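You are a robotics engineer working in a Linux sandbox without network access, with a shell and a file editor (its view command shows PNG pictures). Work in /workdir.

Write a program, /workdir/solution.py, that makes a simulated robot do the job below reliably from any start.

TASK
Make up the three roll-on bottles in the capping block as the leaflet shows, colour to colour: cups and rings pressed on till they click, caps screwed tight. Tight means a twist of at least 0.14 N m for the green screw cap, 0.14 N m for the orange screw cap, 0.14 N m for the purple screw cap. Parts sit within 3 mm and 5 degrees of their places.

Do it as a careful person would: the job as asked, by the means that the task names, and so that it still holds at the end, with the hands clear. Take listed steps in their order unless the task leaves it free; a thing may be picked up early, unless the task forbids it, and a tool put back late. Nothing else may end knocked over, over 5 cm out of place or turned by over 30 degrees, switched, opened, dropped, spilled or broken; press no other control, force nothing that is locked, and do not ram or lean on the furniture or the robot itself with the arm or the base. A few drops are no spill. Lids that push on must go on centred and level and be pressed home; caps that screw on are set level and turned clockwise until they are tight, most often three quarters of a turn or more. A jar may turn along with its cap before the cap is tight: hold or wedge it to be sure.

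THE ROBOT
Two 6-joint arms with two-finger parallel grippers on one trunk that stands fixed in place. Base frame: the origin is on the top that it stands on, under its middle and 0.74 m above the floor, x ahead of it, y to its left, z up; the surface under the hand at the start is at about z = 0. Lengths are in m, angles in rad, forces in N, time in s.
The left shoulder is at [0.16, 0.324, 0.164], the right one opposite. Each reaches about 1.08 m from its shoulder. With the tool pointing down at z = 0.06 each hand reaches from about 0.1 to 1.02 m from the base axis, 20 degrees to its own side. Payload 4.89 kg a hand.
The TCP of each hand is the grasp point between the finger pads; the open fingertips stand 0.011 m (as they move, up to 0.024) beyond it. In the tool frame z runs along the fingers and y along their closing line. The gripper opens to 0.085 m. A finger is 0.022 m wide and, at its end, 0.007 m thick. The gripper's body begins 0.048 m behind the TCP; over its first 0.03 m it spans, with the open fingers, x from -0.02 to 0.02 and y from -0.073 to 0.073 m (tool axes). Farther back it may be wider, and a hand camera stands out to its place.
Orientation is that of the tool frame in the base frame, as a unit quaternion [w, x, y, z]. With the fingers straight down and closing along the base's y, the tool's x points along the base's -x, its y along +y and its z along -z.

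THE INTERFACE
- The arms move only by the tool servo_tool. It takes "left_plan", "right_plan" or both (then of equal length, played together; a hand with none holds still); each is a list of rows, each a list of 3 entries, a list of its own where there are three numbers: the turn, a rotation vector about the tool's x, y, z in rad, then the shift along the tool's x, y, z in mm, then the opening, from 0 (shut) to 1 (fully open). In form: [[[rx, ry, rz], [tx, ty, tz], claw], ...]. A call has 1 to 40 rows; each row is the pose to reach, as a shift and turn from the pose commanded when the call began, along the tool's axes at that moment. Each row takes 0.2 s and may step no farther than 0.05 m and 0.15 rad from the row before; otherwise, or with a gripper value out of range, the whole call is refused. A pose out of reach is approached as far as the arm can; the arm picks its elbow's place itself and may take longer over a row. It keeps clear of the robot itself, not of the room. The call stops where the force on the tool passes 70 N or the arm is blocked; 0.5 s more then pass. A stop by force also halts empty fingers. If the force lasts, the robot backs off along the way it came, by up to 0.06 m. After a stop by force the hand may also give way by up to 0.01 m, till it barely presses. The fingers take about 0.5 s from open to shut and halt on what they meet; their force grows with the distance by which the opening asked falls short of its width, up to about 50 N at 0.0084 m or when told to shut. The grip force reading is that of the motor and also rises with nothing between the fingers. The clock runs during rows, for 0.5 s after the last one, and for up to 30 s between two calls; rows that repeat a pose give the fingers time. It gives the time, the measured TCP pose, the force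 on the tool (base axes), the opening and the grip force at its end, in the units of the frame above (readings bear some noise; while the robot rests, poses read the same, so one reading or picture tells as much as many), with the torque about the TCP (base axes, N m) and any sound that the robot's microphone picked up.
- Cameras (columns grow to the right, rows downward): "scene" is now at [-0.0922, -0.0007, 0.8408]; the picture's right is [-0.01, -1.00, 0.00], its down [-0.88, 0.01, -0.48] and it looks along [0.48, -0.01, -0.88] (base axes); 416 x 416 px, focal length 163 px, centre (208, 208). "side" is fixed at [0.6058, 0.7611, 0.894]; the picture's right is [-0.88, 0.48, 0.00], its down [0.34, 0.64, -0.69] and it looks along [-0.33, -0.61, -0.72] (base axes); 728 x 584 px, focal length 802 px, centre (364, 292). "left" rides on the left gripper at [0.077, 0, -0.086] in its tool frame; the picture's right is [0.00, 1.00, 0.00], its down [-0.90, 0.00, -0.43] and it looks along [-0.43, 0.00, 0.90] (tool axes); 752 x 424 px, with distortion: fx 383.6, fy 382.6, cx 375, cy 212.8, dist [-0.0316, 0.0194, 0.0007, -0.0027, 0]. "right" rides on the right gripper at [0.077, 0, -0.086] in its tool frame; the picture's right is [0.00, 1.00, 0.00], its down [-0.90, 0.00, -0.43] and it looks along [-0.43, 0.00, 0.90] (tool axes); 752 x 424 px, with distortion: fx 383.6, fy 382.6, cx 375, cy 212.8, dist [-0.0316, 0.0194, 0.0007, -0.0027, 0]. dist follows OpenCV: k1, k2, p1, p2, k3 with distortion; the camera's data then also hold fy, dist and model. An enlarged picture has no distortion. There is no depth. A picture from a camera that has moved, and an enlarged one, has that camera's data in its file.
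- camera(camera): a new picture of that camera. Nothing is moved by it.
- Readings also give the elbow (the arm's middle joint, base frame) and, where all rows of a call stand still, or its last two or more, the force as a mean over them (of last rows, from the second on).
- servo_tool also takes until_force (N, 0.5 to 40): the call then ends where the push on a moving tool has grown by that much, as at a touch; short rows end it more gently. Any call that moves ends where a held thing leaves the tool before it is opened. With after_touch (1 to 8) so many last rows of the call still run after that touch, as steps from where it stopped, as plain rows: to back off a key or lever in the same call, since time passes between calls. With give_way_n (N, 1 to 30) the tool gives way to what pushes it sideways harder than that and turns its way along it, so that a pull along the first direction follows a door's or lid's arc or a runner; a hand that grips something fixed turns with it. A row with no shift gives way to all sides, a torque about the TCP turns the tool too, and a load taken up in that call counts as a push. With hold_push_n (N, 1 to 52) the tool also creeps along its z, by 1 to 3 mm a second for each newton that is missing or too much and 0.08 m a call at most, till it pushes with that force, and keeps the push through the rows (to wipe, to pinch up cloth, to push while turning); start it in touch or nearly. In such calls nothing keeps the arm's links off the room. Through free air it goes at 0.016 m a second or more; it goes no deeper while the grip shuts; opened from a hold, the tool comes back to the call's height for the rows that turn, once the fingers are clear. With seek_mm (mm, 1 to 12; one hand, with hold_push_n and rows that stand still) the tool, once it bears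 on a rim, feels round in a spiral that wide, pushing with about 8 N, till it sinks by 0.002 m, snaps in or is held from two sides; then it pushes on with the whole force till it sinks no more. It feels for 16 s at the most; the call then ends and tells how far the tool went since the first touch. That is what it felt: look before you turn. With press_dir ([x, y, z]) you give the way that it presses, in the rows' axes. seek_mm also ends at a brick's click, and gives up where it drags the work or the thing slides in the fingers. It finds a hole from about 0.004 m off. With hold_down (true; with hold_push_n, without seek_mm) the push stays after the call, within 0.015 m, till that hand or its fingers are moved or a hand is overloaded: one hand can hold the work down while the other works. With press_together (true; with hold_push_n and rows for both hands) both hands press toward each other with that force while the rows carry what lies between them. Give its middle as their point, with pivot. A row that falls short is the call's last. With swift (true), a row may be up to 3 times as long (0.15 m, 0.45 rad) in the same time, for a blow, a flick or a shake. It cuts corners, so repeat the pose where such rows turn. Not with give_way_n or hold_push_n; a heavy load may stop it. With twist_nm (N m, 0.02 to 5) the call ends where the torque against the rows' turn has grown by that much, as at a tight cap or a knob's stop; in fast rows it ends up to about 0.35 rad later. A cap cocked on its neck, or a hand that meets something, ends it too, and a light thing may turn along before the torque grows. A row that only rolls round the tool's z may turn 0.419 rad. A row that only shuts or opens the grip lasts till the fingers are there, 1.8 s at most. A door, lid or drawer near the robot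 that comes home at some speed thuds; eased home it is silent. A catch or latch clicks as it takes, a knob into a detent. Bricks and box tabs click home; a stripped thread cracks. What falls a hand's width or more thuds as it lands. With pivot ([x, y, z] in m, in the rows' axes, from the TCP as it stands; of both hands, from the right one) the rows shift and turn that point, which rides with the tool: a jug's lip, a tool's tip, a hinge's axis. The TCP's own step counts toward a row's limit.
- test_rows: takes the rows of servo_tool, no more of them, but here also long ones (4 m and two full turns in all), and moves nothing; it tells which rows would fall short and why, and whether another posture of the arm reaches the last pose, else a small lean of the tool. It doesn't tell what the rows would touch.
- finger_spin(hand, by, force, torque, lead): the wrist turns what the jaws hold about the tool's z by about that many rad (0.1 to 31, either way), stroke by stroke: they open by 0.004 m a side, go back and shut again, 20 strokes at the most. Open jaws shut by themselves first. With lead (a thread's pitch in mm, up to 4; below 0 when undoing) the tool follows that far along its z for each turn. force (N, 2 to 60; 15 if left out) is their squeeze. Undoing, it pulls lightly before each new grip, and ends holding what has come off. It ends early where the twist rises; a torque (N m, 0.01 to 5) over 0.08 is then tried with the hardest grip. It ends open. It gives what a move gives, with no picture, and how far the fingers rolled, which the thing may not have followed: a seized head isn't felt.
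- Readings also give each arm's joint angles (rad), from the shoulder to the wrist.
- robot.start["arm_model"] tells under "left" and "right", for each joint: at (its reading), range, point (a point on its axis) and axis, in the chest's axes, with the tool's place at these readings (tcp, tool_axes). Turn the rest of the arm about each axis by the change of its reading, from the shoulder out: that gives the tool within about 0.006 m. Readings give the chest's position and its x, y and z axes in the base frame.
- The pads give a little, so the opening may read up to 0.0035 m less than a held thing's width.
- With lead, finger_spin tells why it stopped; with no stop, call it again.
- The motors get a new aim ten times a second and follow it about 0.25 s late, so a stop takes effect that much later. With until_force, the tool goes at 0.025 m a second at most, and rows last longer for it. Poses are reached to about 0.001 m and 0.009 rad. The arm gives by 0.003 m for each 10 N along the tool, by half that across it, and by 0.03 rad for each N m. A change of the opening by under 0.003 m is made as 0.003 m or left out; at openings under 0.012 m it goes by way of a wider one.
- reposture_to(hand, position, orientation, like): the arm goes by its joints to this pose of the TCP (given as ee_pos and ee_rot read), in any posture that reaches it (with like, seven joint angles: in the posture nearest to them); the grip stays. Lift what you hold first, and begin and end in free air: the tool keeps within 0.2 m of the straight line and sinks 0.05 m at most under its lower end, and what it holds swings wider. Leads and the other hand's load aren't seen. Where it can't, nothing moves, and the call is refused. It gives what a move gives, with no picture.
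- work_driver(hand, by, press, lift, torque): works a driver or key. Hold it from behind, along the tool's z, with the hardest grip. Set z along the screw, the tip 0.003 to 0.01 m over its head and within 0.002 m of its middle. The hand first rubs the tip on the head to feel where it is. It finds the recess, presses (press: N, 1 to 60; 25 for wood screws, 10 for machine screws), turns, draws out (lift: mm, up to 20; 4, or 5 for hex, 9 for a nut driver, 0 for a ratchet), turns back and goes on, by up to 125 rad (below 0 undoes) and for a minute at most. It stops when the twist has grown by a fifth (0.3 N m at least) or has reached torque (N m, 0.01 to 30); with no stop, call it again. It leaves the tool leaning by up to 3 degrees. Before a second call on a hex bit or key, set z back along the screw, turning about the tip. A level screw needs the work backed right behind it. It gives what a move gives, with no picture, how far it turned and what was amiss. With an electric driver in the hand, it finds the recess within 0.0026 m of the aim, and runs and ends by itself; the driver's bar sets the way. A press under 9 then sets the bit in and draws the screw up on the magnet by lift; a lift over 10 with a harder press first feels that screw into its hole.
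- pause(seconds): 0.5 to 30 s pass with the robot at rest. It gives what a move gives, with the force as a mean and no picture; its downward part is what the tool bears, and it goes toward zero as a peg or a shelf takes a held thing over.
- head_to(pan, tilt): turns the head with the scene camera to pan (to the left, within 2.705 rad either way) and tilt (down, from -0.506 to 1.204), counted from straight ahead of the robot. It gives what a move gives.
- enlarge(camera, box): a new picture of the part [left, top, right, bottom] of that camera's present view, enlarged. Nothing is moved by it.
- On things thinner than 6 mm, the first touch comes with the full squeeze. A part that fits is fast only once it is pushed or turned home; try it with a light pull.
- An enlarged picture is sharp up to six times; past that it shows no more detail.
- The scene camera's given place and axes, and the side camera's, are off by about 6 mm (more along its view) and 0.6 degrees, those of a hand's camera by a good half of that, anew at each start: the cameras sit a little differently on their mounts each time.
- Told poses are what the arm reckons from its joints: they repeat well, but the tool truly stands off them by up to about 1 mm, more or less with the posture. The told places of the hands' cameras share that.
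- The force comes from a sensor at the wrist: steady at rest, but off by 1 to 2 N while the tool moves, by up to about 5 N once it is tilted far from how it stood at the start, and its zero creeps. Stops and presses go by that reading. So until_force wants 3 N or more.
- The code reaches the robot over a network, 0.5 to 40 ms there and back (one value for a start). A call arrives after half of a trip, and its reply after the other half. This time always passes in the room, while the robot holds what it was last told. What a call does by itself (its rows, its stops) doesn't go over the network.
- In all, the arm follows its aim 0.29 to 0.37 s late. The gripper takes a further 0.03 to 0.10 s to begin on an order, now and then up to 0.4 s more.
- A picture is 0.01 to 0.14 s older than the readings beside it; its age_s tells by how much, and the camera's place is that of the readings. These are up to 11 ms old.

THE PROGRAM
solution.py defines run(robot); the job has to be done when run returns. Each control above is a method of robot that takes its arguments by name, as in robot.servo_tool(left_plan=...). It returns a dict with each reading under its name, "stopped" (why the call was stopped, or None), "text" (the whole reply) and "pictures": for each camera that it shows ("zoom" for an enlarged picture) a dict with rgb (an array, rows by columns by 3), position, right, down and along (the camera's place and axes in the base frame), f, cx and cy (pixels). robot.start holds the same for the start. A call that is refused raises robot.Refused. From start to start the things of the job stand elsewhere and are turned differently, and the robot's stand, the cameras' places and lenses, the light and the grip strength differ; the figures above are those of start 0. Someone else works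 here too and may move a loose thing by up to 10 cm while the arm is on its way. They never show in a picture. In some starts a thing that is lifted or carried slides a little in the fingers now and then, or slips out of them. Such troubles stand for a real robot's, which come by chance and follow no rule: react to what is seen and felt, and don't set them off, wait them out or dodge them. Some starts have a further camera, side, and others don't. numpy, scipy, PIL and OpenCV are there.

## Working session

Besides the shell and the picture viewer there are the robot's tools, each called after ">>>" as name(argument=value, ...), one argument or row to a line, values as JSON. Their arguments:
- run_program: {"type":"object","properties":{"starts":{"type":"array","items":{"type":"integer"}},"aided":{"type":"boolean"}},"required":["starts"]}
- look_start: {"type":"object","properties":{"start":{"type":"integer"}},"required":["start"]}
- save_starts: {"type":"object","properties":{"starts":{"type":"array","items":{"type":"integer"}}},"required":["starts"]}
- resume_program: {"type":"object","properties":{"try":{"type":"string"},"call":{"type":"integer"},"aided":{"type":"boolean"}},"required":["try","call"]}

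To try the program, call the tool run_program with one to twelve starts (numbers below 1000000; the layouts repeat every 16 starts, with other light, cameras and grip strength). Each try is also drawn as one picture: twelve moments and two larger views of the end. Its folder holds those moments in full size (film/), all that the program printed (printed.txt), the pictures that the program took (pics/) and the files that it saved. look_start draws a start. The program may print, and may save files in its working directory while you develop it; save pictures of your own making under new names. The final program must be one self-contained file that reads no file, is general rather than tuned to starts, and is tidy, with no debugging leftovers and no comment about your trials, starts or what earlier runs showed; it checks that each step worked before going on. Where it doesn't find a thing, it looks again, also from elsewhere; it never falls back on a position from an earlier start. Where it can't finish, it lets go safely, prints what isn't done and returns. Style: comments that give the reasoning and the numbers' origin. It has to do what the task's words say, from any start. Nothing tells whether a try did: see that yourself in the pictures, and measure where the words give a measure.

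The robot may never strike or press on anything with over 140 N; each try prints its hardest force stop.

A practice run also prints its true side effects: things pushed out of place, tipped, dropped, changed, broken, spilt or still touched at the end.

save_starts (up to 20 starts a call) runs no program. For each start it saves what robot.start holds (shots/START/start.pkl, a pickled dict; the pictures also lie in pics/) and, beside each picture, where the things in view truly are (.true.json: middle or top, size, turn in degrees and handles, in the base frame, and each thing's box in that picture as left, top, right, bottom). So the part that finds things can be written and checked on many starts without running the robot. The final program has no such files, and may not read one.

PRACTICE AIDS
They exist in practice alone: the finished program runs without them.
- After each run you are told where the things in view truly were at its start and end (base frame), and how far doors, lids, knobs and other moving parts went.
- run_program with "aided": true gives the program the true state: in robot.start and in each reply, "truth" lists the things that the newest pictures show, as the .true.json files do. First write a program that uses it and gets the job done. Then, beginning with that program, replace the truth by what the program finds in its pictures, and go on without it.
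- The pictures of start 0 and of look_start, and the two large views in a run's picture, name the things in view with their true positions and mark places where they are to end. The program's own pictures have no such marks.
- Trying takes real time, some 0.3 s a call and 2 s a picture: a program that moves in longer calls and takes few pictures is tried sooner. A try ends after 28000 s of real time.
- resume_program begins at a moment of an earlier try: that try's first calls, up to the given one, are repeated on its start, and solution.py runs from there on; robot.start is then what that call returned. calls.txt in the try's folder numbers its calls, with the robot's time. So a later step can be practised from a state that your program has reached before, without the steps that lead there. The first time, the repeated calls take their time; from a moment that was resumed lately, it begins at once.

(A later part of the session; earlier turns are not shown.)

```bash
cd /workdir && sed -n 420,860p solution.py
```

```text
        points, areas = shape.patches(pose.into(self.eye))
        placed = pose.out(points)
        outer = ~hidden(placed, self.eye, [(shape, pose)])
        seen = outer & self.sees(placed, others)
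        slant = unit(placed[seen] - self.eye) @ self.camera.R[:, 2]
        return (self.project(placed[seen]), areas[seen] * self.scale(placed[seen]) ** 2 / slant,
                shape.coloured(points[seen]), areas[seen].sum() / areas[outer].sum())

    def cover(self, shape, pose, colour, others=()):
        """The share of a part that is in view, and the share of that which has the colour it should have."""
        pixels, areas, coloured, share = self.patches(shape, pose, others)
        if not len(pixels):
            return 0.0, 0.0
        return share, np.average((sample(self.tint(colour), pixels) > 0.4) == coloured, weights=areas)


# ---------------------------------------------------------------- fitting shapes to pictures

Fit = namedtuple("Fit", "pose agree")


def motion(solids, axes, change):
    """A shift along, and turn about, the given axes through the first solid's middle."""
    shape, pose = solids[0]
    pivot, R = pose.out(UP * shape.height / 2), turn(axes @ change[3:])
    return Pose(pivot + axes @ change[:3] - R @ pivot, R)


def carried(solids, by):
    return [(shape, by @ pose) for shape, pose in solids]


def fit(view, solids, doubt, others=(), axes=np.eye(3), start=np.zeros(6), reach=1.2 * MM):
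    """Lays the lines of solids that are fixed to each other on the picture's edges.

    `doubt` is their slack along `axes`.  Gives the first one's pose and the share of the lines that
    have an edge within a pixel.
    """
    doubt = np.maximum(doubt, 1e-7)
    x, agree = start / doubt, 0.0
    first = max(reach * view.scale(solids[0][1].p), 2.5)
    for pixels in (*np.geomspace(first, 2.0, 3), 2.0):
        now = motion(solids, axes, x * doubt)
        points, pieces = view.lines(carried(solids, now), others)
        if len(points) < 12:
            return Fit(now @ solids[0][1], 0.0)
        edge, normal, weight = view.edges(points, pieces, pixels)
        share, points = view.normals(points, pieces)[2], now.into(points)

        def misses(x):
            return ((view.project(motion(solids, axes, x * doubt).out(points)) - edge) * normal).sum(1)

        miss = misses(x)
        jacobian = np.stack([(misses(x + 0.01 * e) - miss) / 0.01 for e in np.eye(6)], 1)
        step = np.zeros(6)
        for width in np.geomspace(pixels, pixels / 3, 5):
            # Neighbouring points err together, so all of them count as some 25 of 0.3 pixels each.
            w = weight / (1 + ((miss + jacobian @ step) / width) ** 2) ** 2 * 25 * share / 0.3 ** 2
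            step = -np.linalg.solve(jacobian.T @ (w[:, None] * jacobian) + np.eye(6), jacobian.T @ (w * miss) + x)
        x = x + step
        agree = share @ (weight / (1 + ((miss + jacobian @ step) / 1.2) ** 4) - ~view.colour_is_left(edge, normal))
    return Fit(motion(solids, axes, x * doubt) @ solids[0][1], agree)


def find(view, solids, doubt, others=(), axes=np.eye(3)):
    """As `fit`, but also from the best poses of a grid out to twice the slack, as a part has many like edges."""
    best = fit(view, solids, doubt, others, axes)
    points, pieces = view.lines(solids, others)
    if len(points) < 12:
        return best
    some = slice(None, None, 1 + len(points) // 120)
    pixels, normal, share = view.normals(points[some], pieces[some])
    nudged = np.array([view.project(motion(solids, axes, 1e-4 * e).out(points[some])) for e in np.eye(6)])
    flows = (nudged - pixels) / 1e-4
    # A step of the grid moves the lines sideways by 0.9 mm; the edges are blurred to meet them.
    scale = view.scale(solids[0][1].p)
    step = 0.9 * MM * scale / np.sqrt((flows * normal).sum(2) ** 2 @ share + 1e-6)
    cells = np.array(list(product(*(range(-n, n + 1) for n in (2 * doubt / step).astype(int)))))
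    slopes, (x, y), scores = view.slopes(max(1.0, 0.4 * MM * scale)), normal.T, []
    for some_cells in np.array_split(cells, 1 + len(cells) // 2000):
        moved = pixels + np.tensordot(some_cells * step, flows, 1)
        xx, xy, yy = np.moveaxis(sample(slopes, moved), -1, 0)
        # Near 1 on an edge that runs along the line, whatever its contrast above the grain's.
        across = (xx * x * x + 2 * xy * x * y + yy * y * y) / (xx + yy + 16)
        scores.append(view.colour_is_left(moved, normal) * across @ share)
    scores = np.concatenate(scores)
    for _ in range(min(3, len(cells) - 1)):
        cell = cells[scores.argmax()]
        scores[np.abs(cells - cell).max(1) <= 1] = 0
        other = fit(view, solids, doubt, others, axes, cell * step)
        best = other if other.agree > best.agree + 0.03 else best
    return best


# ---------------------------------------------------------------- finding things anew

class Thing(namedtuple("Thing", "kind colour pose score sure", defaults=(1.0, True))):
    """A part that has been seen.  It isn't `sure` while it may have fallen over and has had no close look."""

    @property
    def solid(self):
        return SHAPES[self.kind], self.pose

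    @property
    def middle(self):
        return self.pose.out(UP * SHAPES[self.kind].height / 2)

    @property
    def corners(self):
        return self.pose.out(SHAPES[self.kind].corners)

    @property
    def fallen(self):
        """Up to 25 degrees off upright, as on a mat's edge, a part can still be gripped as if it stood."""
        return self.pose.tilt() > 25 * DEG

    @property
    def facing(self):
        """The heading that a tool must have (or the opposite one) to grip it; None where any will do."""
        x, y, z = self.pose.R[:, 2]
        if abs(z) < np.cos(25 * DEG):
            return float(np.arctan2(y, x))
        return self.pose.heading() if self.kind == "bottle" else None

    def resting(self, view, level):
        """The part moved along its line of sight, which a picture tells least well, till it rests on the level."""
        sight = view.eye - self.middle
        return self._replace(pose=self.pose.shifted(sight * (level - self.corners[:, 2].min()) / sight[2]))


SCORE = attrgetter("score")
Blob = namedtuple("Blob", "colour centre area mask known")


def blobs(view, colour, known, bridge=0):
    """The patches of a colour outside the known ones, less the pixel by which blur spreads it over the dark mats.

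    With a `bridge`, pieces count as one if they are less than so many pixels apart, or joined by a known patch.
    """
    outer = (view.tint(colour) > 0.6).astype(np.uint8)
    inner = cv2.erode(outer * (known == 0), cv2.getStructuringElement(cv2.MORPH_CROSS, (3, 3)))
    pieces = cv2.dilate(outer, np.ones((bridge, bridge), np.uint8)) if bridge else inner
    numbers = cv2.connectedComponents(pieces)[1] * inner
    masks = [numbers == k for k in np.flatnonzero(np.bincount(numbers.ravel()) > 100) if k]
    return [Blob(colour, np.argwhere(mask).mean(0)[::-1], mask.sum(), mask.astype(np.float32), known) for mask in masks]


def overlap(view, blob, shape, pose, others, reach=0):
    """The share of their joint area that a blob and a part's coloured faces have in common.

    The part may be shifted in the picture by `reach` pixels; gives also that shift.
    """
    pixels, areas, coloured, share = view.patches(shape, pose, others)
    if share < 0.5:
        return 0.0, np.zeros(2)
    areas = areas * coloured * (sample(blob.known, pixels) == 0)
    shifts = np.array(list(product(np.linspace(-reach, reach, 9), repeat=2)))
    common = sample(blob.mask, pixels + shifts[:, None]) @ areas - 0.01 * np.linalg.norm(shifts, axis=1)
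    most = min(common.max(), blob.area)
    return most / (areas.sum() + blob.area - most), shifts[common.argmax()]


def lay_on(view, blob, kind, R, level, others):
    """A guess that a blob is such a part, turned by R and resting on that level."""
    shape = SHAPES[kind]
    middle = R @ UP * shape.height / 2
    height = level + middle[2] - (shape.corners @ R[2]).min()
    centre = view.on_level(blob.centre, height)
    for reach in (0.4, 0.1):
        score, shift = overlap(view, blob, shape, Pose(centre - middle, R), others, reach * np.sqrt(blob.area))
        centre = view.on_level(view.project(centre) + shift, height)
    return Thing(kind, blob.colour, Pose(centre - middle, R), score)


def guesses(view, blob, kind, tilt, level, others):
    """The two ways in which a part at that tilt fills a blob best: its two ends fill much the same area."""
    def laid(R, rolls):
        return [lay_on(view, blob, kind, R @ yaw(roll * DEG), level, others)
                for roll in (rolls if kind == "bottle" else [0])]

    things = [thing for heading in range(0, 360, 20 if tilt % 180 else 360)
              for thing in laid(yaw(heading * DEG) @ pitch(tilt * DEG), (0, 90))]
    for _ in range(2):
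        if things:
            best = max(laid(max(things, key=SCORE).pose.R, range(-40, 41, 10)), key=SCORE)
            things = [thing for thing in things if (best.pose.inverse() @ thing.pose).tilt() > 50 * DEG]
            yield best


def judge(view, blob, guess, others):
    """A guess fitted to the picture's edges, with a score: about 1 if it is clearly right, under 0.2 if it is wrong."""
    if guess.pose.tilt() % np.pi < DEG:
        doubt, axes = slack(3, 3, 5, about_z=7 * (guess.kind == "bottle")), np.eye(3)
    else:
        doubt, axes = slack(1.5, 1.5, 6, 8, 8, 6), turn(lean_of(unit(view.eye - guess.middle)))
    shape = SHAPES[guess.kind]
    pose, score = find(view, [guess.solid], doubt, others, axes)
    # Any round shape fits a blob's outline, so a guess counts for more the more line it accounts for.
    points, pieces = view.lines([(shape, pose)], others)
    length = np.linalg.norm(view.project(points + pieces) - view.project(points), axis=1).sum()
    score *= np.sqrt(length / np.sqrt(4 * np.pi * blob.area)) * overlap(view, blob, shape, pose, others)[0] ** 2
    # Parts mostly rest on end or on their side, which decides where the picture doesn't.
    score *= 1 if abs(wrapped(4 * pose.tilt())) < 4 * 5 * DEG else 0.85
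    # Nor do they sink into other things, by more than the 6 mm that a picture may be wrong about height.
    spots = pose.out(shape.spots) + 6 * MM * UP
    score *= 0.5 if any(solid.contains(at.into(spots)).mean() > 0.03 for solid, at in others) else 1
    return guess._replace(pose=pose, score=score)


def identify(view, blob, kinds, tilts, levels, others):
    """The part that a blob most likely is: rough guesses by its area, then the likeliest by their lines."""
    rough = [guess for way in product(kinds, tilts, levels) for guess in guesses(view, blob, *way, others)]
    least = max(0.4, 0.8 * max(map(SCORE, rough)))
    best = max((judge(view, blob, guess, others) for guess in rough if guess.score >= least), key=SCORE, default=None)
    return max(best, judge(view, blob, best, others), key=SCORE) if best else rough[0]._replace(score=0.0)


def try_ball(view, guess, others):
    pose, agree = fit(view, [(SHAPES["ball"], guess)], slack(3, 3, 4), others, reach=2.5 * MM)
    seen, right = view.cover(SHAPES["ball"], pose, "white", others)
    return Thing("ball", "white", pose, agree * right * (seen > 0.8))


def spot_balls(view, others, level):
    """Balls, which may be as pale as the bench: each edge votes for the centres that it could lie round."""
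    slopes = view.slopes(1.2)
    strength = slopes[..., 0] + slopes[..., 2]
    rows, columns = np.nonzero(strength > 9)
    xx, xy, yy = slopes[rows, columns].T
    angle = np.arctan2(2 * xy, xx - yy) / 2
    pixels, normal = np.c_[columns, rows].astype(float), np.c_[np.cos(angle), np.sin(angle)]
    level += 0.011
    # Away from the picture's middle a ball is drawn out along the radius.
    stretch = np.sqrt(1 + (((pixels - view.centre) / view.f * normal).sum(1)) ** 2)
    radius = 0.01 * view.scale(view.on_level(pixels, level)) * stretch
    votes = np.zeros(strength.shape, np.float32)
    for sign in (-1, 1):
        at = np.round(pixels + sign * radius[:, None] * normal).astype(int)
        inside = view.within(at)
        np.add.at(votes, (at[inside, 1], at[inside, 0]), 1 / np.maximum(radius[inside], 6))
    votes = cv2.GaussianBlur(votes, (0, 0), 2.5) * cv2.blur(view.tint("white"), (15, 15))
    balls = []
    for _ in range(8):
        peak = cv2.minMaxLoc(votes)[3]
        cv2.circle(votes, peak, 15, 0, -1)
        guess = Pose(view.on_level(np.array(peak, float), level) - 0.01 * UP, np.eye(3))
        balls.append(try_ball(view, guess, others))
    return balls


def spot_labels(view):
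    """The middles of the block's labels by their colours: flat patches of about 60 by 20 mm at its top."""
    labels = {}
    for colour in COLOURS:
        for blob in blobs(view, colour, 0, bridge=5):     # the white lettering all but cuts a label in two
            places = view.on_level(np.argwhere(blob.mask)[:, ::-1], BLOCK.height)
            patch = cv2.convexHull((places[:, :2] / MM).astype(np.float32))
            middle, sides, _ = cv2.minAreaRect(patch)
            square = cv2.contourArea(patch) > 0.88 * sides[0] * sides[1]
            if square and 52 < max(sides) < 63 and 13 < min(sides) < 22:    # a blob lacks its rim
                labels[colour] = np.r_[np.array(middle) * MM, BLOCK.height]
    return labels


def block_from(labels, slots):
    """The block's pose from two or more labels whose slots (-1, 0, 1 along its y) are known, or None."""
    ordered = sorted(labels, key=slots.get)
    if len(ordered) < 2:
        return None
    along = labels[ordered[-1]] - labels[ordered[0]]
    R = yaw(np.arctan2(-along[0], along[1]))
    places = np.array([labels[colour] - R @ BLOCK.label(slots[colour]) for colour in ordered])
    return Pose(places.mean(0), R) if np.ptp(places, axis=0).max() < 8 * MM else None


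def calibrate(views, block, slots, others):
    """The camera's true mount and the block's pose, from views of the block at several heights and turns.

    Gives also the worst view's agreement, which is poor if the block was moved between them.
    """
    doubt = slack(4, 4, 4, 0.4, 0.4, 0.4)   # the makers' figures for a hand camera's mount
    x = np.r_[np.zeros(6), block.p[:2], block.heading()]

    def posed(x):
        for view in views:
            view.remount(x)
        return standing(x[6], x[7], 0.0, x[8])

    def solve(misses, x, width):
        return least_squares(lambda x: np.concatenate([*misses(posed(x)), width * x[:6] / doubt]), x,
                             x_scale=MM, loss="cauchy", f_scale=width).x

    posed(x)
    marks = [(view, BLOCK.label(slots[colour]), view.project(label))
             for view in views for colour, label in spot_labels(view).items()]
    x = solve(lambda pose: [view.project(pose.out(point)) - pixel for view, point, pixel in marks], x, 3.0)
    for reach in (6, 4, 2, 2):
        pose, found = posed(x), []
        for view in views:
            points, pieces = view.lines([(BLOCK, pose)], others)
            if len(points) < 12:
                return x[:6], pose, 0.0
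            found.append((view, pose.into(points), *view.edges(points, pieces, reach)))

        def misses(pose):
            return [((view.project(pose.out(points)) - edge) * normal).sum(1) * (weight > 0.3)
                    for view, points, edge, normal, weight in found]

        x = solve(misses, x, 0.3)
    agree = min(np.mean((np.abs(miss) < 1.5) * seen[-1]) for miss, seen in zip(misses(posed(x)), found))
    return x[:6], posed(x), agree


# ---------------------------------------------------------------- the arms

OPEN = 0.085                        # the gripper's full opening


class Trouble(Exception):
    """A step didn't go as it should: the job looks again and tries anew."""


class Blocked(Trouble):
    """The hand can't get to a pose, so the next try has to be made in another way."""


class Lost(Trouble):
    """A part isn't to be found anywhere, so trying anew is of no use."""


class Rig:
    """The robot, its latest readings and the clicks that it has heard."""

    def __init__(self, robot):
        self.robot, self.reading, self.clicks = robot, robot.start, 0

    def call(self, control, **arguments):
        try:
            reply = getattr(self.robot, control)(**arguments)
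        except self.robot.Refused as refusal:
            raise Trouble(f"{control} was refused: {refusal}") from refusal
        if "left_ee_pos" in reply:
            self.reading = reply
        self.clicks += "snap" in str(reply.get("heard"))
        return reply


def posture(heading, lean=0.0):
    """Tool axes with a level closing line.  At heading 0 the camera is on the robot's side; a lean raises it."""
    return yaw(heading) @ pitch(lean) @ DOWN


def heading_of(tool):
    return float(np.arctan2(-tool.R[0, 1], tool.R[1, 1]))


def lean_in(tool):
    return float(np.arctan2(tool.R[2, 0], -tool.R[2, 2]))


def distance(first, second):
    """How far two tool poses differ; a radian counts as 0.1 m."""
    return np.linalg.norm(first.p - second.p) + 0.1 * np.linalg.norm(rotvec(first.R.T @ second.R))


@lru_cache
def hull(opening):
    """Points all over the fingers, their links, the gripper's body, the flange and the camera, in the tool's frame."""
    half, tip = opening / 2, tip_depth(opening)
    boxes = [((-0.011, 0.011), (half, half + 0.008), (tip - 0.012, tip)),
             ((-0.011, 0.011), (half, half + 0.016), (tip - 0.043, tip - 0.012)),
             ((-0.02, 0.02), (half, half + 0.03), (-0.048, tip - 0.043)),
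             ((-0.02, 0.02), (0, 0.073), (-0.078, -0.048)),
             ((-0.04, 0.04), (0, 0.05), (-0.29, -0.078)),
             ((0.04, 0.1), (0, 0.025), (-0.115, -0.072))]
    points = np.vstack([list(product(*(np.linspace(a, b, 2 + int((b - a) / 0.018)) for a, b in box))) for box in boxes])
    return np.vstack([points, points * [1, -1, 1]])


class Arm:
    """One arm with its gripper and its camera."""
    # From the arm model: TCP to wrist, wrist to the joint at the forearm's end, and its offset from the arm's plane.
    WRIST, LINK, OFFSET = 0.242, 0.1, 0.133
    ROLL = 2.85                     # of the last joint's 3.05 rad either way, this much is used

    def __init__(self, rig, side):
        self.rig, self.side = rig, side
        self.sign = 1 if side == "left" else -1
        start = rig.robot.start
        self.base = start["chest position"] + np.array(start["arm_model"][side]["point"][0]) @ start["chest axes"]
        self.mount, self.white = np.zeros(6), np.ones(3)
        self.claw = min(self.read("opening"), OPEN)
        # Rows count from the commanded pose, which isn't told: `aim` is the reckoning of it.
        self.aim, self.free_moves = self.pose, 1
        self.lens = None

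    def read(self, name):
        return self.rig.reading[f"{self.side}_{name}"]

    @property
    def pose(self):
        axes = Rotation.from_quat(np.roll(self.read("ee_rot"), -1)).as_matrix()
        return Pose(np.array(self.read("ee_pos"), float), axes)

    def bearing(self, tool):
        """The direction of the arm's plane at a tool pose; an upright tool at that heading is in mid roll."""
        wrist = tool.along(-self.WRIST).p - self.base
        return np.arctan2(wrist[1], wrist[0]) + self.sign * np.arcsin(min(1.0, self.OFFSET / flat(wrist)))

    def link(self, tool):
        """The direction from the joint at the forearm's end to the wrist, and that joint's axis, to the left."""
        axis = yaw(self.bearing(tool))[:, 1]
        return unit(np.cross(tool.R[:, 2], axis)), axis

    def roll(self, tool):
        x, y, _ = self.link(tool)[0] @ tool.R
        return np.arctan2(-y, -x)

    def bulk(self, tool, opening):
        """Points all over the hand and the housing at the forearm's end, which is 0.09 m thick and 0.24 m long."""
        link, axis = self.link(tool)
        joint = tool.along(-self.WRIST).p - self.LINK * link
        rim = 0.045 * np.array([link, -link, np.cross(link, axis), np.cross(axis, link)])
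        housing = joint + rim + np.linspace(-0.053, 0.187, 9)[:, None, None] * self.sign * axis
        return np.vstack([tool.out(hull(opening)), housing.reshape(-1, 3)])

    def between(self, first, last, step, angle=0.14):
        """Poses along a straight line; the heading goes the way round that the wrist can roll."""
        a, b = (self.bearing(tool) + self.roll(tool) for tool in (first, last))
        a, b = a + wrapped(heading_of(first) - a), b + wrapped(heading_of(last) - b)
        level = yaw(-a) @ first.R
        swing = rotvec(level.T @ yaw(-b) @ last.R)
        count = 1 + int(max(np.linalg.norm(last.p - first.p) / step, (abs(b - a) + np.linalg.norm(swing)) / angle))
        return [Pose(first.p + u * (last.p - first.p), yaw(a + u * (b - a)) @ level @ turn(u * swing))
                for u in np.arange(1, count + 1) / count]

    def through(self, goals, *steps):
        return [pose for first, last in zip((self.aim, *goals), goals) for pose in self.between(first, last, *steps)]

    def rows(self, poses):
        rows, last = [], np.zeros(3)
```

```bash
cd /workdir && sed -n 860,1260p solution.py
```

```text
        rows, last = [], np.zeros(3)
        for pose in poses:
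            # Past half a turn, the rotation vector has to go on growing to tell which way round is meant.
            vector = rotvec(self.aim.R.T @ pose.R)
            last = min(vector, vector - 2 * np.pi * unit(vector), key=lambda each: np.linalg.norm(each - last))
            rows.append([last.tolist(), (self.aim.into(pose.p) / MM).tolist(), float(self.claw / OPEN)])
        return {self.side + "_plan": rows}

    def play(self, poses, **options):
        """Runs the poses as rows, and tells whether the hand got to the last one."""
        reply = self.rig.call("servo_tool", **self.rows(poses), **options)
        arrived = not reply["stopped"] and not any("out of reach" in key for key in reply)
        now, goal = self.pose, poses[-1]
        if not arrived or "hold_push_n" in options or np.linalg.norm(now.p - goal.p) > 2.5 * MM:
            self.aim, self.free_moves = now, 0
        else:
            # Each move ends up to a millimetre off by chance, so the reckoning follows the mean of several.
            self.free_moves += 1
            share = max(1 / self.free_moves, 0.25)
            self.aim = Pose(goal.p + share * (now.p - goal.p), goal.R @ turn(share * rotvec(goal.R.T @ now.R)))
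        return arrived

    def follow(self, poses, **options):
        return all(self.play(poses[k:k + 40], **options) for k in range(0, len(poses), 40))

    def move(self, *goals, step=0.035, **options):
        """Goes through the goals and comes to rest at the last, unless it is stopped."""
        start, poses = self.aim, self.through(goals, step) + [goals[-1]] * 2
        arrived = self.follow(poses, **options)
        if not arrived and not self.rig.reading["stopped"]:
            # It has run out of reach or come too near to the robot itself.  The one sure way out is the way it came.
            passed = poses[:np.argmin([distance(self.aim, pose) for pose in poses])]
            self.follow(self.through(passed[::-1] + [start], step))
        return arrived

    def go(self, *goals, **options):
        if not self.move(*goals, **options):
            why = self.rig.reading["stopped"]
            if "left the tool" in str(why):
                raise Trouble("it has slipped out of the fingers")
            raise Blocked(f"the {self.side} hand doesn't get there: {why or 'it is out of reach'}")

    def feel(self, goal, force):
        """Moves slowly toward the goal, and tells whether it met that force on the way."""
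        return not self.move(goal, step=2 * MM, until_force=force)

    def reach(self, goal):
        """Goes gently down round a part.  A touch in the last 3 mm is the fingertips on what it stands on."""
        if not self.move(goal, step=5 * MM, until_force=6):
            if np.linalg.norm(self.pose.p - goal.p) > 3 * MM:
                raise Blocked("the fingers meet something")
            self.go(self.aim.shifted(MM * UP))

    def grip(self, opening):
        self.claw = float(np.clip(opening, 0, OPEN))
        self.play([self.aim] * 3)

    def reaches(self, *goals):
        return "every row is in reach" in self.rig.call("test_rows", **self.rows(self.through(goals, 1.0, 1.5)))["text"]

    def view(self, picture):
        return View(picture, self.mount, self.white, (Fingers(self.read("opening")), self.pose))

    def look(self):
        view = self.view(self.rig.call("camera", camera=self.side)["pictures"][self.side])
        self.lens = view, self.pose
        return view

    def look_at(self, things, spare=8 * MM):
        """An enlarged picture of the things.  The last wide picture tells where in the camera's field they are."""
        wide, tool = self.lens
        points = tool.out(self.pose.into(np.vstack([thing.corners for thing in things])))
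        pixels, spare = wide.project(points), spare * wide.scale(points).max()
        low = np.clip(pixels.min(0) - spare, 0, wide.size - 80)
        high = np.clip(pixels.max(0) + spare, low + 80, wide.size)
        box = [int(value) for value in (*low, *high)]
        return self.view(self.rig.call("enlarge", camera=self.side, box=box)["pictures"]["zoom"])


# ---------------------------------------------------------------- what is where

# For each kind of part, in the leaflet's order (in mm):
#   width  where it is gripped;  tip  the fingertips' height over its foot there;
#   seat   the height of its foot over the bottle's when it is home;
#   proud  how much higher it rests before it is pressed or screwed home;
#   rim    the height of what it can come down on if it is off centre;
#   sunk   it is well in once its foot is lower than this;
#   press  the opening at which both fingertips bear on its top, if it has to click.
Kind = namedtuple("Kind", "width tip seat proud rim sunk press")
KINDS = {name: Kind(*np.array(row) * MM) for name, row in {
    "bottle": (44.8, 46, 0, 0, 22, 5, 0),
    "cup": (28.5, 5.5, 71, 1, 80, 77, 16),
    "ball": (20, 4, 81, 0, 91, 90, 0),
    "ring": (29.2, 1.2, 86, 1, 95, 88.7, 18.5),
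    "cap": (35.9, 14, 66, 6, 92, 76, 0)}.items()}


def pillars(solids):
    """Upright cylinders (x, y, radius, top) that enclose the solids."""
    result = []
    for shape, pose in solids:
        if shape is BLOCK:
            grid = product(*(np.linspace(-half + 0.014, half - 0.014, 2 + int(half / 0.015)) for half in BLOCK.HALF))
            result += [(*pose.out(np.array([x, y, 0]))[:2], 0.02, BLOCK.height) for x, y in grid]
        else:
            corners, middle = pose.out(shape.corners), pose.out(UP * shape.height / 2)[:2]
            radii, heights = np.linalg.norm(corners[:, :2] - middle, axis=1), corners[:, 2]
            shoulder = np.interp(0.85, (0, 1), (heights.min(), heights.max()))
            result += [(*middle, radii.max(), shoulder), (*middle, radii[heights > shoulder].max(), heights.max())]
    return np.reshape(result, (-1, 4))


def lacking(points, posts, margin):
    """How much higher the points would have to be to clear the pillars by the margin."""
    near = np.linalg.norm(points[:, None, :2] - posts[:, :2], axis=2) < posts[:, 2] + margin
    return np.max(posts[:, 3] + margin - points[:, 2:], where=near, initial=-1.0)


class Bench:
    """What is known of the block, the parts that are fitted in it and the loose ones."""

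    def __init__(self):
        self.block, self.slots, self.loose = None, {}, []
        self.fitted = {colour: {} for colour in COLOURS}    # kind: the height of its foot over the bottle's
        self.seats = {}             # each bottle's pose in the block's frame
        self.centre = None          # where the block stood at first: the mats lie on both sides of it
        self.room = None            # after the first survey: how far ahead and to the right the bench is free

    def pocket(self, colour):
        return self.block @ standing(0, self.slots[colour] * BLOCK.PITCH, BLOCK.FLOOR)

    def bottle(self, colour):
        return self.block @ self.seats[colour] if self.fitted[colour] else self.pocket(colour)

    def stack(self, colour):
        return [Thing(kind, "white" if kind == "ball" else colour, self.bottle(colour).along(height))
                for kind, height in self.fitted[colour].items()]

    def seat(self, kind, colour):
        if kind == "bottle":
            self.seats[colour] = self.block.inverse() @ self.pocket(colour)
        self.fitted[colour][kind] = KINDS[kind].seat + KINDS[kind].proud

    def things(self):
        return self.loose + [thing for colour in COLOURS for thing in self.stack(colour)]

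    def solids(self, thing=None, colour=None):
        """All solids but that loose thing and that colour's stack."""
        things = [other for other in self.loose if other is not thing]
        things += [other for each in COLOURS if each != colour for other in self.stack(each)]
        return [other.solid for other in things] + ([(BLOCK, self.block)] if self.block else [])

    def forget(self, thing):
        self.loose = [other for other in self.loose if other is not thing]

    def matching(self, kind, colour):
        """The loose part of that kind for that bottle, or None; of balls, the one nearest to the block."""
        things = [thing for thing in self.loose if thing.kind == kind and thing.colour in (colour, "white")]
        return min(things, key=lambda thing: flat(thing.middle - self.block.p), default=None)

    def missing(self, kind, colour):
        if kind == "ball":
            return sum(thing.kind == "ball" for thing in self.things()) < len(COLOURS)
        return kind not in self.fitted[colour] and not self.matching(kind, colour)

    def recognise(self, view, colour, kinds):
        """The parts that would account for the patches of a colour that the known things don't."""
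        outlines = [thing.corners for thing in self.things() if thing.colour == colour]
        outlines.append(self.block.out(BLOCK.label(self.slots[colour]) + rectangle(0.011, 0.032)[0]))
        known = np.zeros(view.rgb.shape[:2], np.uint8)
        for points in outlines:
            if view.within(view.project(points)).any():
                cv2.fillConvexPoly(known, cv2.convexHull(np.round(view.project(points)).astype(np.int32)), 1)
        known = cv2.dilate(known, np.ones((7, 7), np.uint8))
        if not self.room:       # at first all parts stand on their mats
            return [identify(view, blob, kinds, [0], [MAT], self.solids()) for blob in blobs(view, colour, known)]
        things = []
        for blob in blobs(view, colour, known, bridge=3):   # its label all but cuts a lying bottle in two
            places = np.array([view.on_level(blob.centre, z) for z in (BLOCK.height, 0.1)])
            by_block = (np.abs(self.block.into(places)[:, :2]) < BLOCK.HALF + 0.01).all(1).any()
            levels = (MAT / 2, 0.02, BLOCK.height) if by_block else (MAT / 2,)
            if places[0, 0] < self.room[0] + 0.04:          # colours beyond the room are the leaflet's pictures
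                things.append(identify(view, blob, kinds, range(0, 181, 30), levels, self.solids()))
        return things

    def take_in(self, view, enlarge):
        """Forgets the loose parts that a wide picture shows to be gone, and adds those that are missing.

        A part that has gone missing may lie anyhow, which takes a close look to tell.
        """
        for thing in self.loose:
            seen, right = view.cover(*thing.solid, thing.colour, self.solids(thing))
            if seen > 0.5 and right < 0.5:
                self.forget(thing)
        found = []
        for colour in COLOURS:
            wanted = [kind for kind in KINDS if kind != "ball" and self.missing(kind, colour)]
            for thing in self.recognise(view, colour, wanted) if wanted else ():
                if thing.score > (0.15 if self.room else 0.33):
                    found.append(thing._replace(sure=False) if self.room else thing.resting(view, MAT))
        for level in (MAT, BLOCK.height)[:2 if self.room else 1] if self.missing("ball", "white") else ():
            for ball in spot_balls(view, self.solids(), level):
                # Off the dark mats a ball's outline is too faint to be sure of at this size.
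                if self.room and 0.4 < ball.score < 0.9:
                    ball = try_ball(enlarge([ball]), ball.pose, self.solids())
                found += [ball] * int(ball.score > 0.8)
        for thing in sorted(found, key=lambda thing: -thing.score):
            twice = thing.kind == "ball" and any(np.linalg.norm(thing.middle - other.middle) < 0.018
                                                 for other in self.things())
            if self.missing(thing.kind, thing.colour) and not twice:
                self.loose.append(thing)

    def follow_block(self, view):
        """The block is loose too: if its labels show that it has been moved, the bottles in it have gone along."""
        block = block_from(spot_labels(view), self.slots)
        if block and np.linalg.norm(block.out(BLOCK.label(1)) - self.block.out(BLOCK.label(1))) > 4 * MM:
            self.block = block


# ---------------------------------------------------------------- the job

HOVER = 0.06        # backed off by this, the camera sees the goal past the fingers and past what they hold
GAP = 16 * MM       # the fingers open by this much more than a part's width
SQUEEZE = 3 * MM    # asking for this much less than the width grips with about 19 N, which dents nothing
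SLIDE = 14 * MM     # allowed for a part sliding down in the fingers: a third of the pads' length
TIGHT = 0.21        # N m: half as much again as the 0.14 asked for, to allow for the thread's and the sensor's share
TUMBLE = 55 * DEG   # the lean for turning a part over: after a quarter turn back the camera still clears the bench


def width_of(thing, R):
    """A bottle that lies on its narrow side has to be gripped by its broad faces."""
    across = thing.kind == "bottle" and abs(thing.pose.R[:, 0] @ R[:, 1]) > 0.7
    return KINDS[thing.kind].width * (Shape.FLATTEN if across else 1)


def grasp(thing, R):
    """The tool's pose, with axes R, for gripping a part.  The pads' ends are 22 mm wide.

    Their corner nearest to the part's far end stays `tip` short of that end.  If the part stands and the tool leans,
    that corner is 4 mm past the part's axis, so the pads hold as much of its height as they can.  If it has fallen,
    the other corner is 11.5 mm past its axis, which is clear of the bench for the thinnest part.
    """
    axis, end = thing.pose.R[:, 2], thing.pose.p
    if axis @ R[:, 2] > 0.2:
        axis, end = -axis, thing.pose.out(UP * SHAPES[thing.kind].height)
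    sine, cosine = abs(axis @ R[:, 0]), abs(axis @ R[:, 2])
    past = 11.5 - 11 * cosine if thing.fallen else 7 * cosine * min(sine / 0.3, 1)
    onward = np.cross(axis, R[:, 1]) * np.sign(axis @ R[:, 0]) * min(sine / 0.1, 1)
    tips = end + axis * (KINDS[thing.kind].tip + 11 * MM * sine) + past * MM * onward
    return Pose(tips, R).along(-tip_depth(width_of(thing, R)))


class Job:
    def __init__(self, robot):
        self.rig, self.bench = Rig(robot), Bench()
        self.left, self.right = Arm(self.rig, "left"), Arm(self.rig, "right")
        self.arm = self.right       # the arm at work
        self.held = None            # the part in its hand, with its pose in the tool's frame
        self.chosen = None          # the tool pose last chosen for gripping or setting down
        self.blocked = []           # those that the hand didn't get to
        self.clicks = 0             # how many clicks had been heard before the present part

    # ---- getting about

    def travel(self, arm, *goals):
        """Goes through the goals 15 mm clear of everything: high with an empty hand, low with a part that may fall."""
        posts, path = pillars(self.bench.solids()), [arm.aim, *arm.through(goals, 0.03)]
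        loaded, heights = self.held and arm is self.arm, []
        cruise = 0.0 if loaded else min(max(arm.aim.p[2], goals[-1].p[2]), 0.3)
        for pose in path:
            points = arm.bulk(pose, arm.claw)
            if loaded:
                points = np.vstack([points, pose.out(self.held.corners[::8]) - SLIDE * UP])
            rise = max(0.0, lacking(points, posts, 15 * MM), MAT + 15 * MM - points[:, 2].min())
            heights.append(max(pose.p[2] + rise, cruise))
        heights = maximum_filter1d(heights, 3)
        heights = np.minimum(np.maximum.accumulate(heights), np.maximum.accumulate(heights[::-1])[::-1])
        arm.go(*(pose.shifted((height - pose.p[2]) * UP) for pose, height in zip(path, heights)), goals[-1])

    def lane(self, arm, goal):
        """Poses that take a bottle low along the block to beside its pocket: should it fall, it lands upright."""
        block, middle = self.bench.block, self.held._replace(pose=arm.aim @ self.held.pose).middle
        x, y, _ = block.into(middle)
        if abs(x) < BLOCK.HALF[0] and abs(y) < BLOCK.HALF[1]:
            return []
        # With 40 mm from the block's side to the bottle's middle, `travel` has no need to lift it over the block.
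        ahead, (_, end, _) = np.copysign(BLOCK.HALF[0] + 0.04, x), block.into(goal.p)
        level = arm.aim.p[2] - block.p[2]
        return [Pose(block.out(np.array([ahead, along, level])), goal.R) for along in (np.clip(y, -0.17, 0.17), end)]

    def crowding(self, arm, tool, opening, posts):
        """What a tool pose costs for being near to other things, and for leaving the room.

        The room is what the parts show to be free: a wall stands a little to the right of them, and the leaflet
        leans back from just behind them.  There only the fingers come near, and they go by feel, so may go farther.
        """
        points = arm.bulk(tool, opening)
        cost = sum(cost for margin, cost in ((2, 20), (6, 2), (12, 0.3)) if lacking(points, posts, margin * MM) > 0)
        x, y, z = np.vstack([points, points - HOVER * tool.R[:, 2]]).T
        ahead, right = (x - 0.6 * z).max() - self.bench.room[0], -y.min() - self.bench.room[1]
        allowed = ahead < 0.08 and right < 0.03 and abs(arm.roll(tool)) < arm.ROLL
        return cost + 300 * max(0.0, ahead, right) if allowed else np.inf

    def cheapest(self, arm, choices):
        """Of choices (cost, tool poses), the first pose of the cheapest one that the arm can go through."""
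        def price(choice):
            return choice[0] + 3 * sum(max(0.0, 1 - distance(choice[1][0], tool) / 0.08) for tool in self.blocked)

        refused = []
        for cost, tools in sorted(choices, key=price):
            # What the arm can reach depends on where its wrist is.
            wrists = np.array([tool.along(-arm.WRIST).p for tool in tools])
            if cost < np.inf and len(refused) < 60 and all(np.abs(wrists - other).max() > 0.015 for other in refused):
                if arm.reaches(*(pose for tool in tools for pose in (tool.along(-HOVER), tool))):
                    self.chosen = tools[0]
                    return self.chosen
                refused.append(wrists)
        raise Trouble("it is out of reach")

    def lookout(self, arm, ahead, aside):
        """A pose from which the camera looks steeply down on a field of about 0.3 by 0.6 m."""
        return Pose(self.bench.centre + [ahead, arm.sign * aside, 0.29], posture(0, 15 * DEG))

    def take_turn(self, arm):
        """Gets the other arm out of the way: high over its own mat, but short of the wall on the right."""
        self.arm, other = arm, self.left if arm is self.right else self.right
        rest = self.lookout(other, -0.03, 0.33 if other is self.left else 0.26).shifted(0.2 * UP)
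        if np.linalg.norm(other.aim.p - rest.p) > 0.02:
            self.travel(other, rest.shifted(-0.2 * UP), rest)

    # ---- finding things

    def find_block(self, arm):
        """Looks along the bench ahead till all three labels show; gives that view."""
        for x, y in product((0.3, 0.4, 0.22), (0.0, -0.12, 0.12)):
            self.travel(arm, Pose(np.array([x, y, 0.25]), DOWN))
            view = arm.look()
            arm.white = white_of(view.rgb)
            view = arm.view(view.picture)
            labels = spot_labels(view)
            if len(labels) == len(COLOURS):
                slots = dict(zip(sorted(labels, key=lambda colour: labels[colour][1]), (-1, 0, 1)))
                block = block_from(labels, slots)
                if block:
                    self.bench.block, self.bench.slots = block, slots
                    return view
        raise Trouble("the block isn't to be seen")

    def calibrate(self, arm):
        """The camera sits up to 7 mm off its told place; views of the empty block from all round tell how."""
        for _ in range(3):
            views = [self.find_block(arm)]
            for aside, height, heading in ((0, 0.14, 1.3), (0.07, 0.115, 0), (-0.07, 0.115, 0), (0, 0.14, -1.3)):
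                arm.go(self.bench.block @ Pose(np.array([0, aside, height]), posture(heading)))
                views.append(arm.look())
            mount, block, agree = calibrate(views, self.bench.block, self.bench.slots, [])
            if agree > 0.6:
                arm.mount, self.bench.block = mount, block
                return
        raise Trouble(f"the {arm.side} camera can't be set up on the block")

    def search(self, done):
        """Looks over the bench from one place after another till `done()`, first with the arm that was at work."""
        arms = self.arm, self.left if self.arm is self.right else self.right
        for (ahead, aside), arm in product(((0, 0.25), (0.08, 0.22), (-0.08, 0.02), (-0.07, 0.24), (0.06, 0.02)), arms):
            if done():
                return
            if aside < 0.24:
                self.take_turn(arm)
            self.travel(arm, self.lookout(arm, ahead, aside))
            view = arm.look()
            self.bench.follow_block(view)
            self.bench.take_in(view, arm.look_at)

    def prepare(self):
        bench = self.bench
        self.calibrate(self.right)
        bench.centre = bench.block.p
        self.take_turn(self.left)
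        self.calibrate(self.left)
        self.search(lambda: not any(bench.missing(*part) for part in product(KINDS, COLOURS)))
        places = np.array([thing.middle for thing in bench.loose] + [bench.centre + [0.08, -0.3, 0]])
        bench.room = places[:, 0].max() + 0.04, 0.05 - places[:, 1].min()

    def examine(self, arm, thing):
        """A close look from above at a part that may have fallen over, to see how it lies."""
        bench, kind, colour = self.bench, thing.kind, thing.colour
        mark = Thing("ball", "white", standing(*thing.middle))      # stands in for it, as a ball has no wrong way up
        bench.forget(thing)
        arm.claw = OPEN
        self.travel(arm, grasp(mark, self.choose_grasp(arm, mark)).along(-HOVER - 0.01))
        bench.take_in(arm.look(), arm.look_at)
        thing = bench.matching(kind, colour)
        if thing and flat(thing.middle - mark.middle) < 0.03:
            bench.forget(thing)
            found = bench.recognise(arm.look_at([thing], spare=0.02), colour, [kind])
            thing = max(found, key=lambda thing: thing.score, default=None)
            if not thing or thing.score < 0.3:
                raise Trouble("how it lies can't be made out")
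            bench.loose.append(thing)
```

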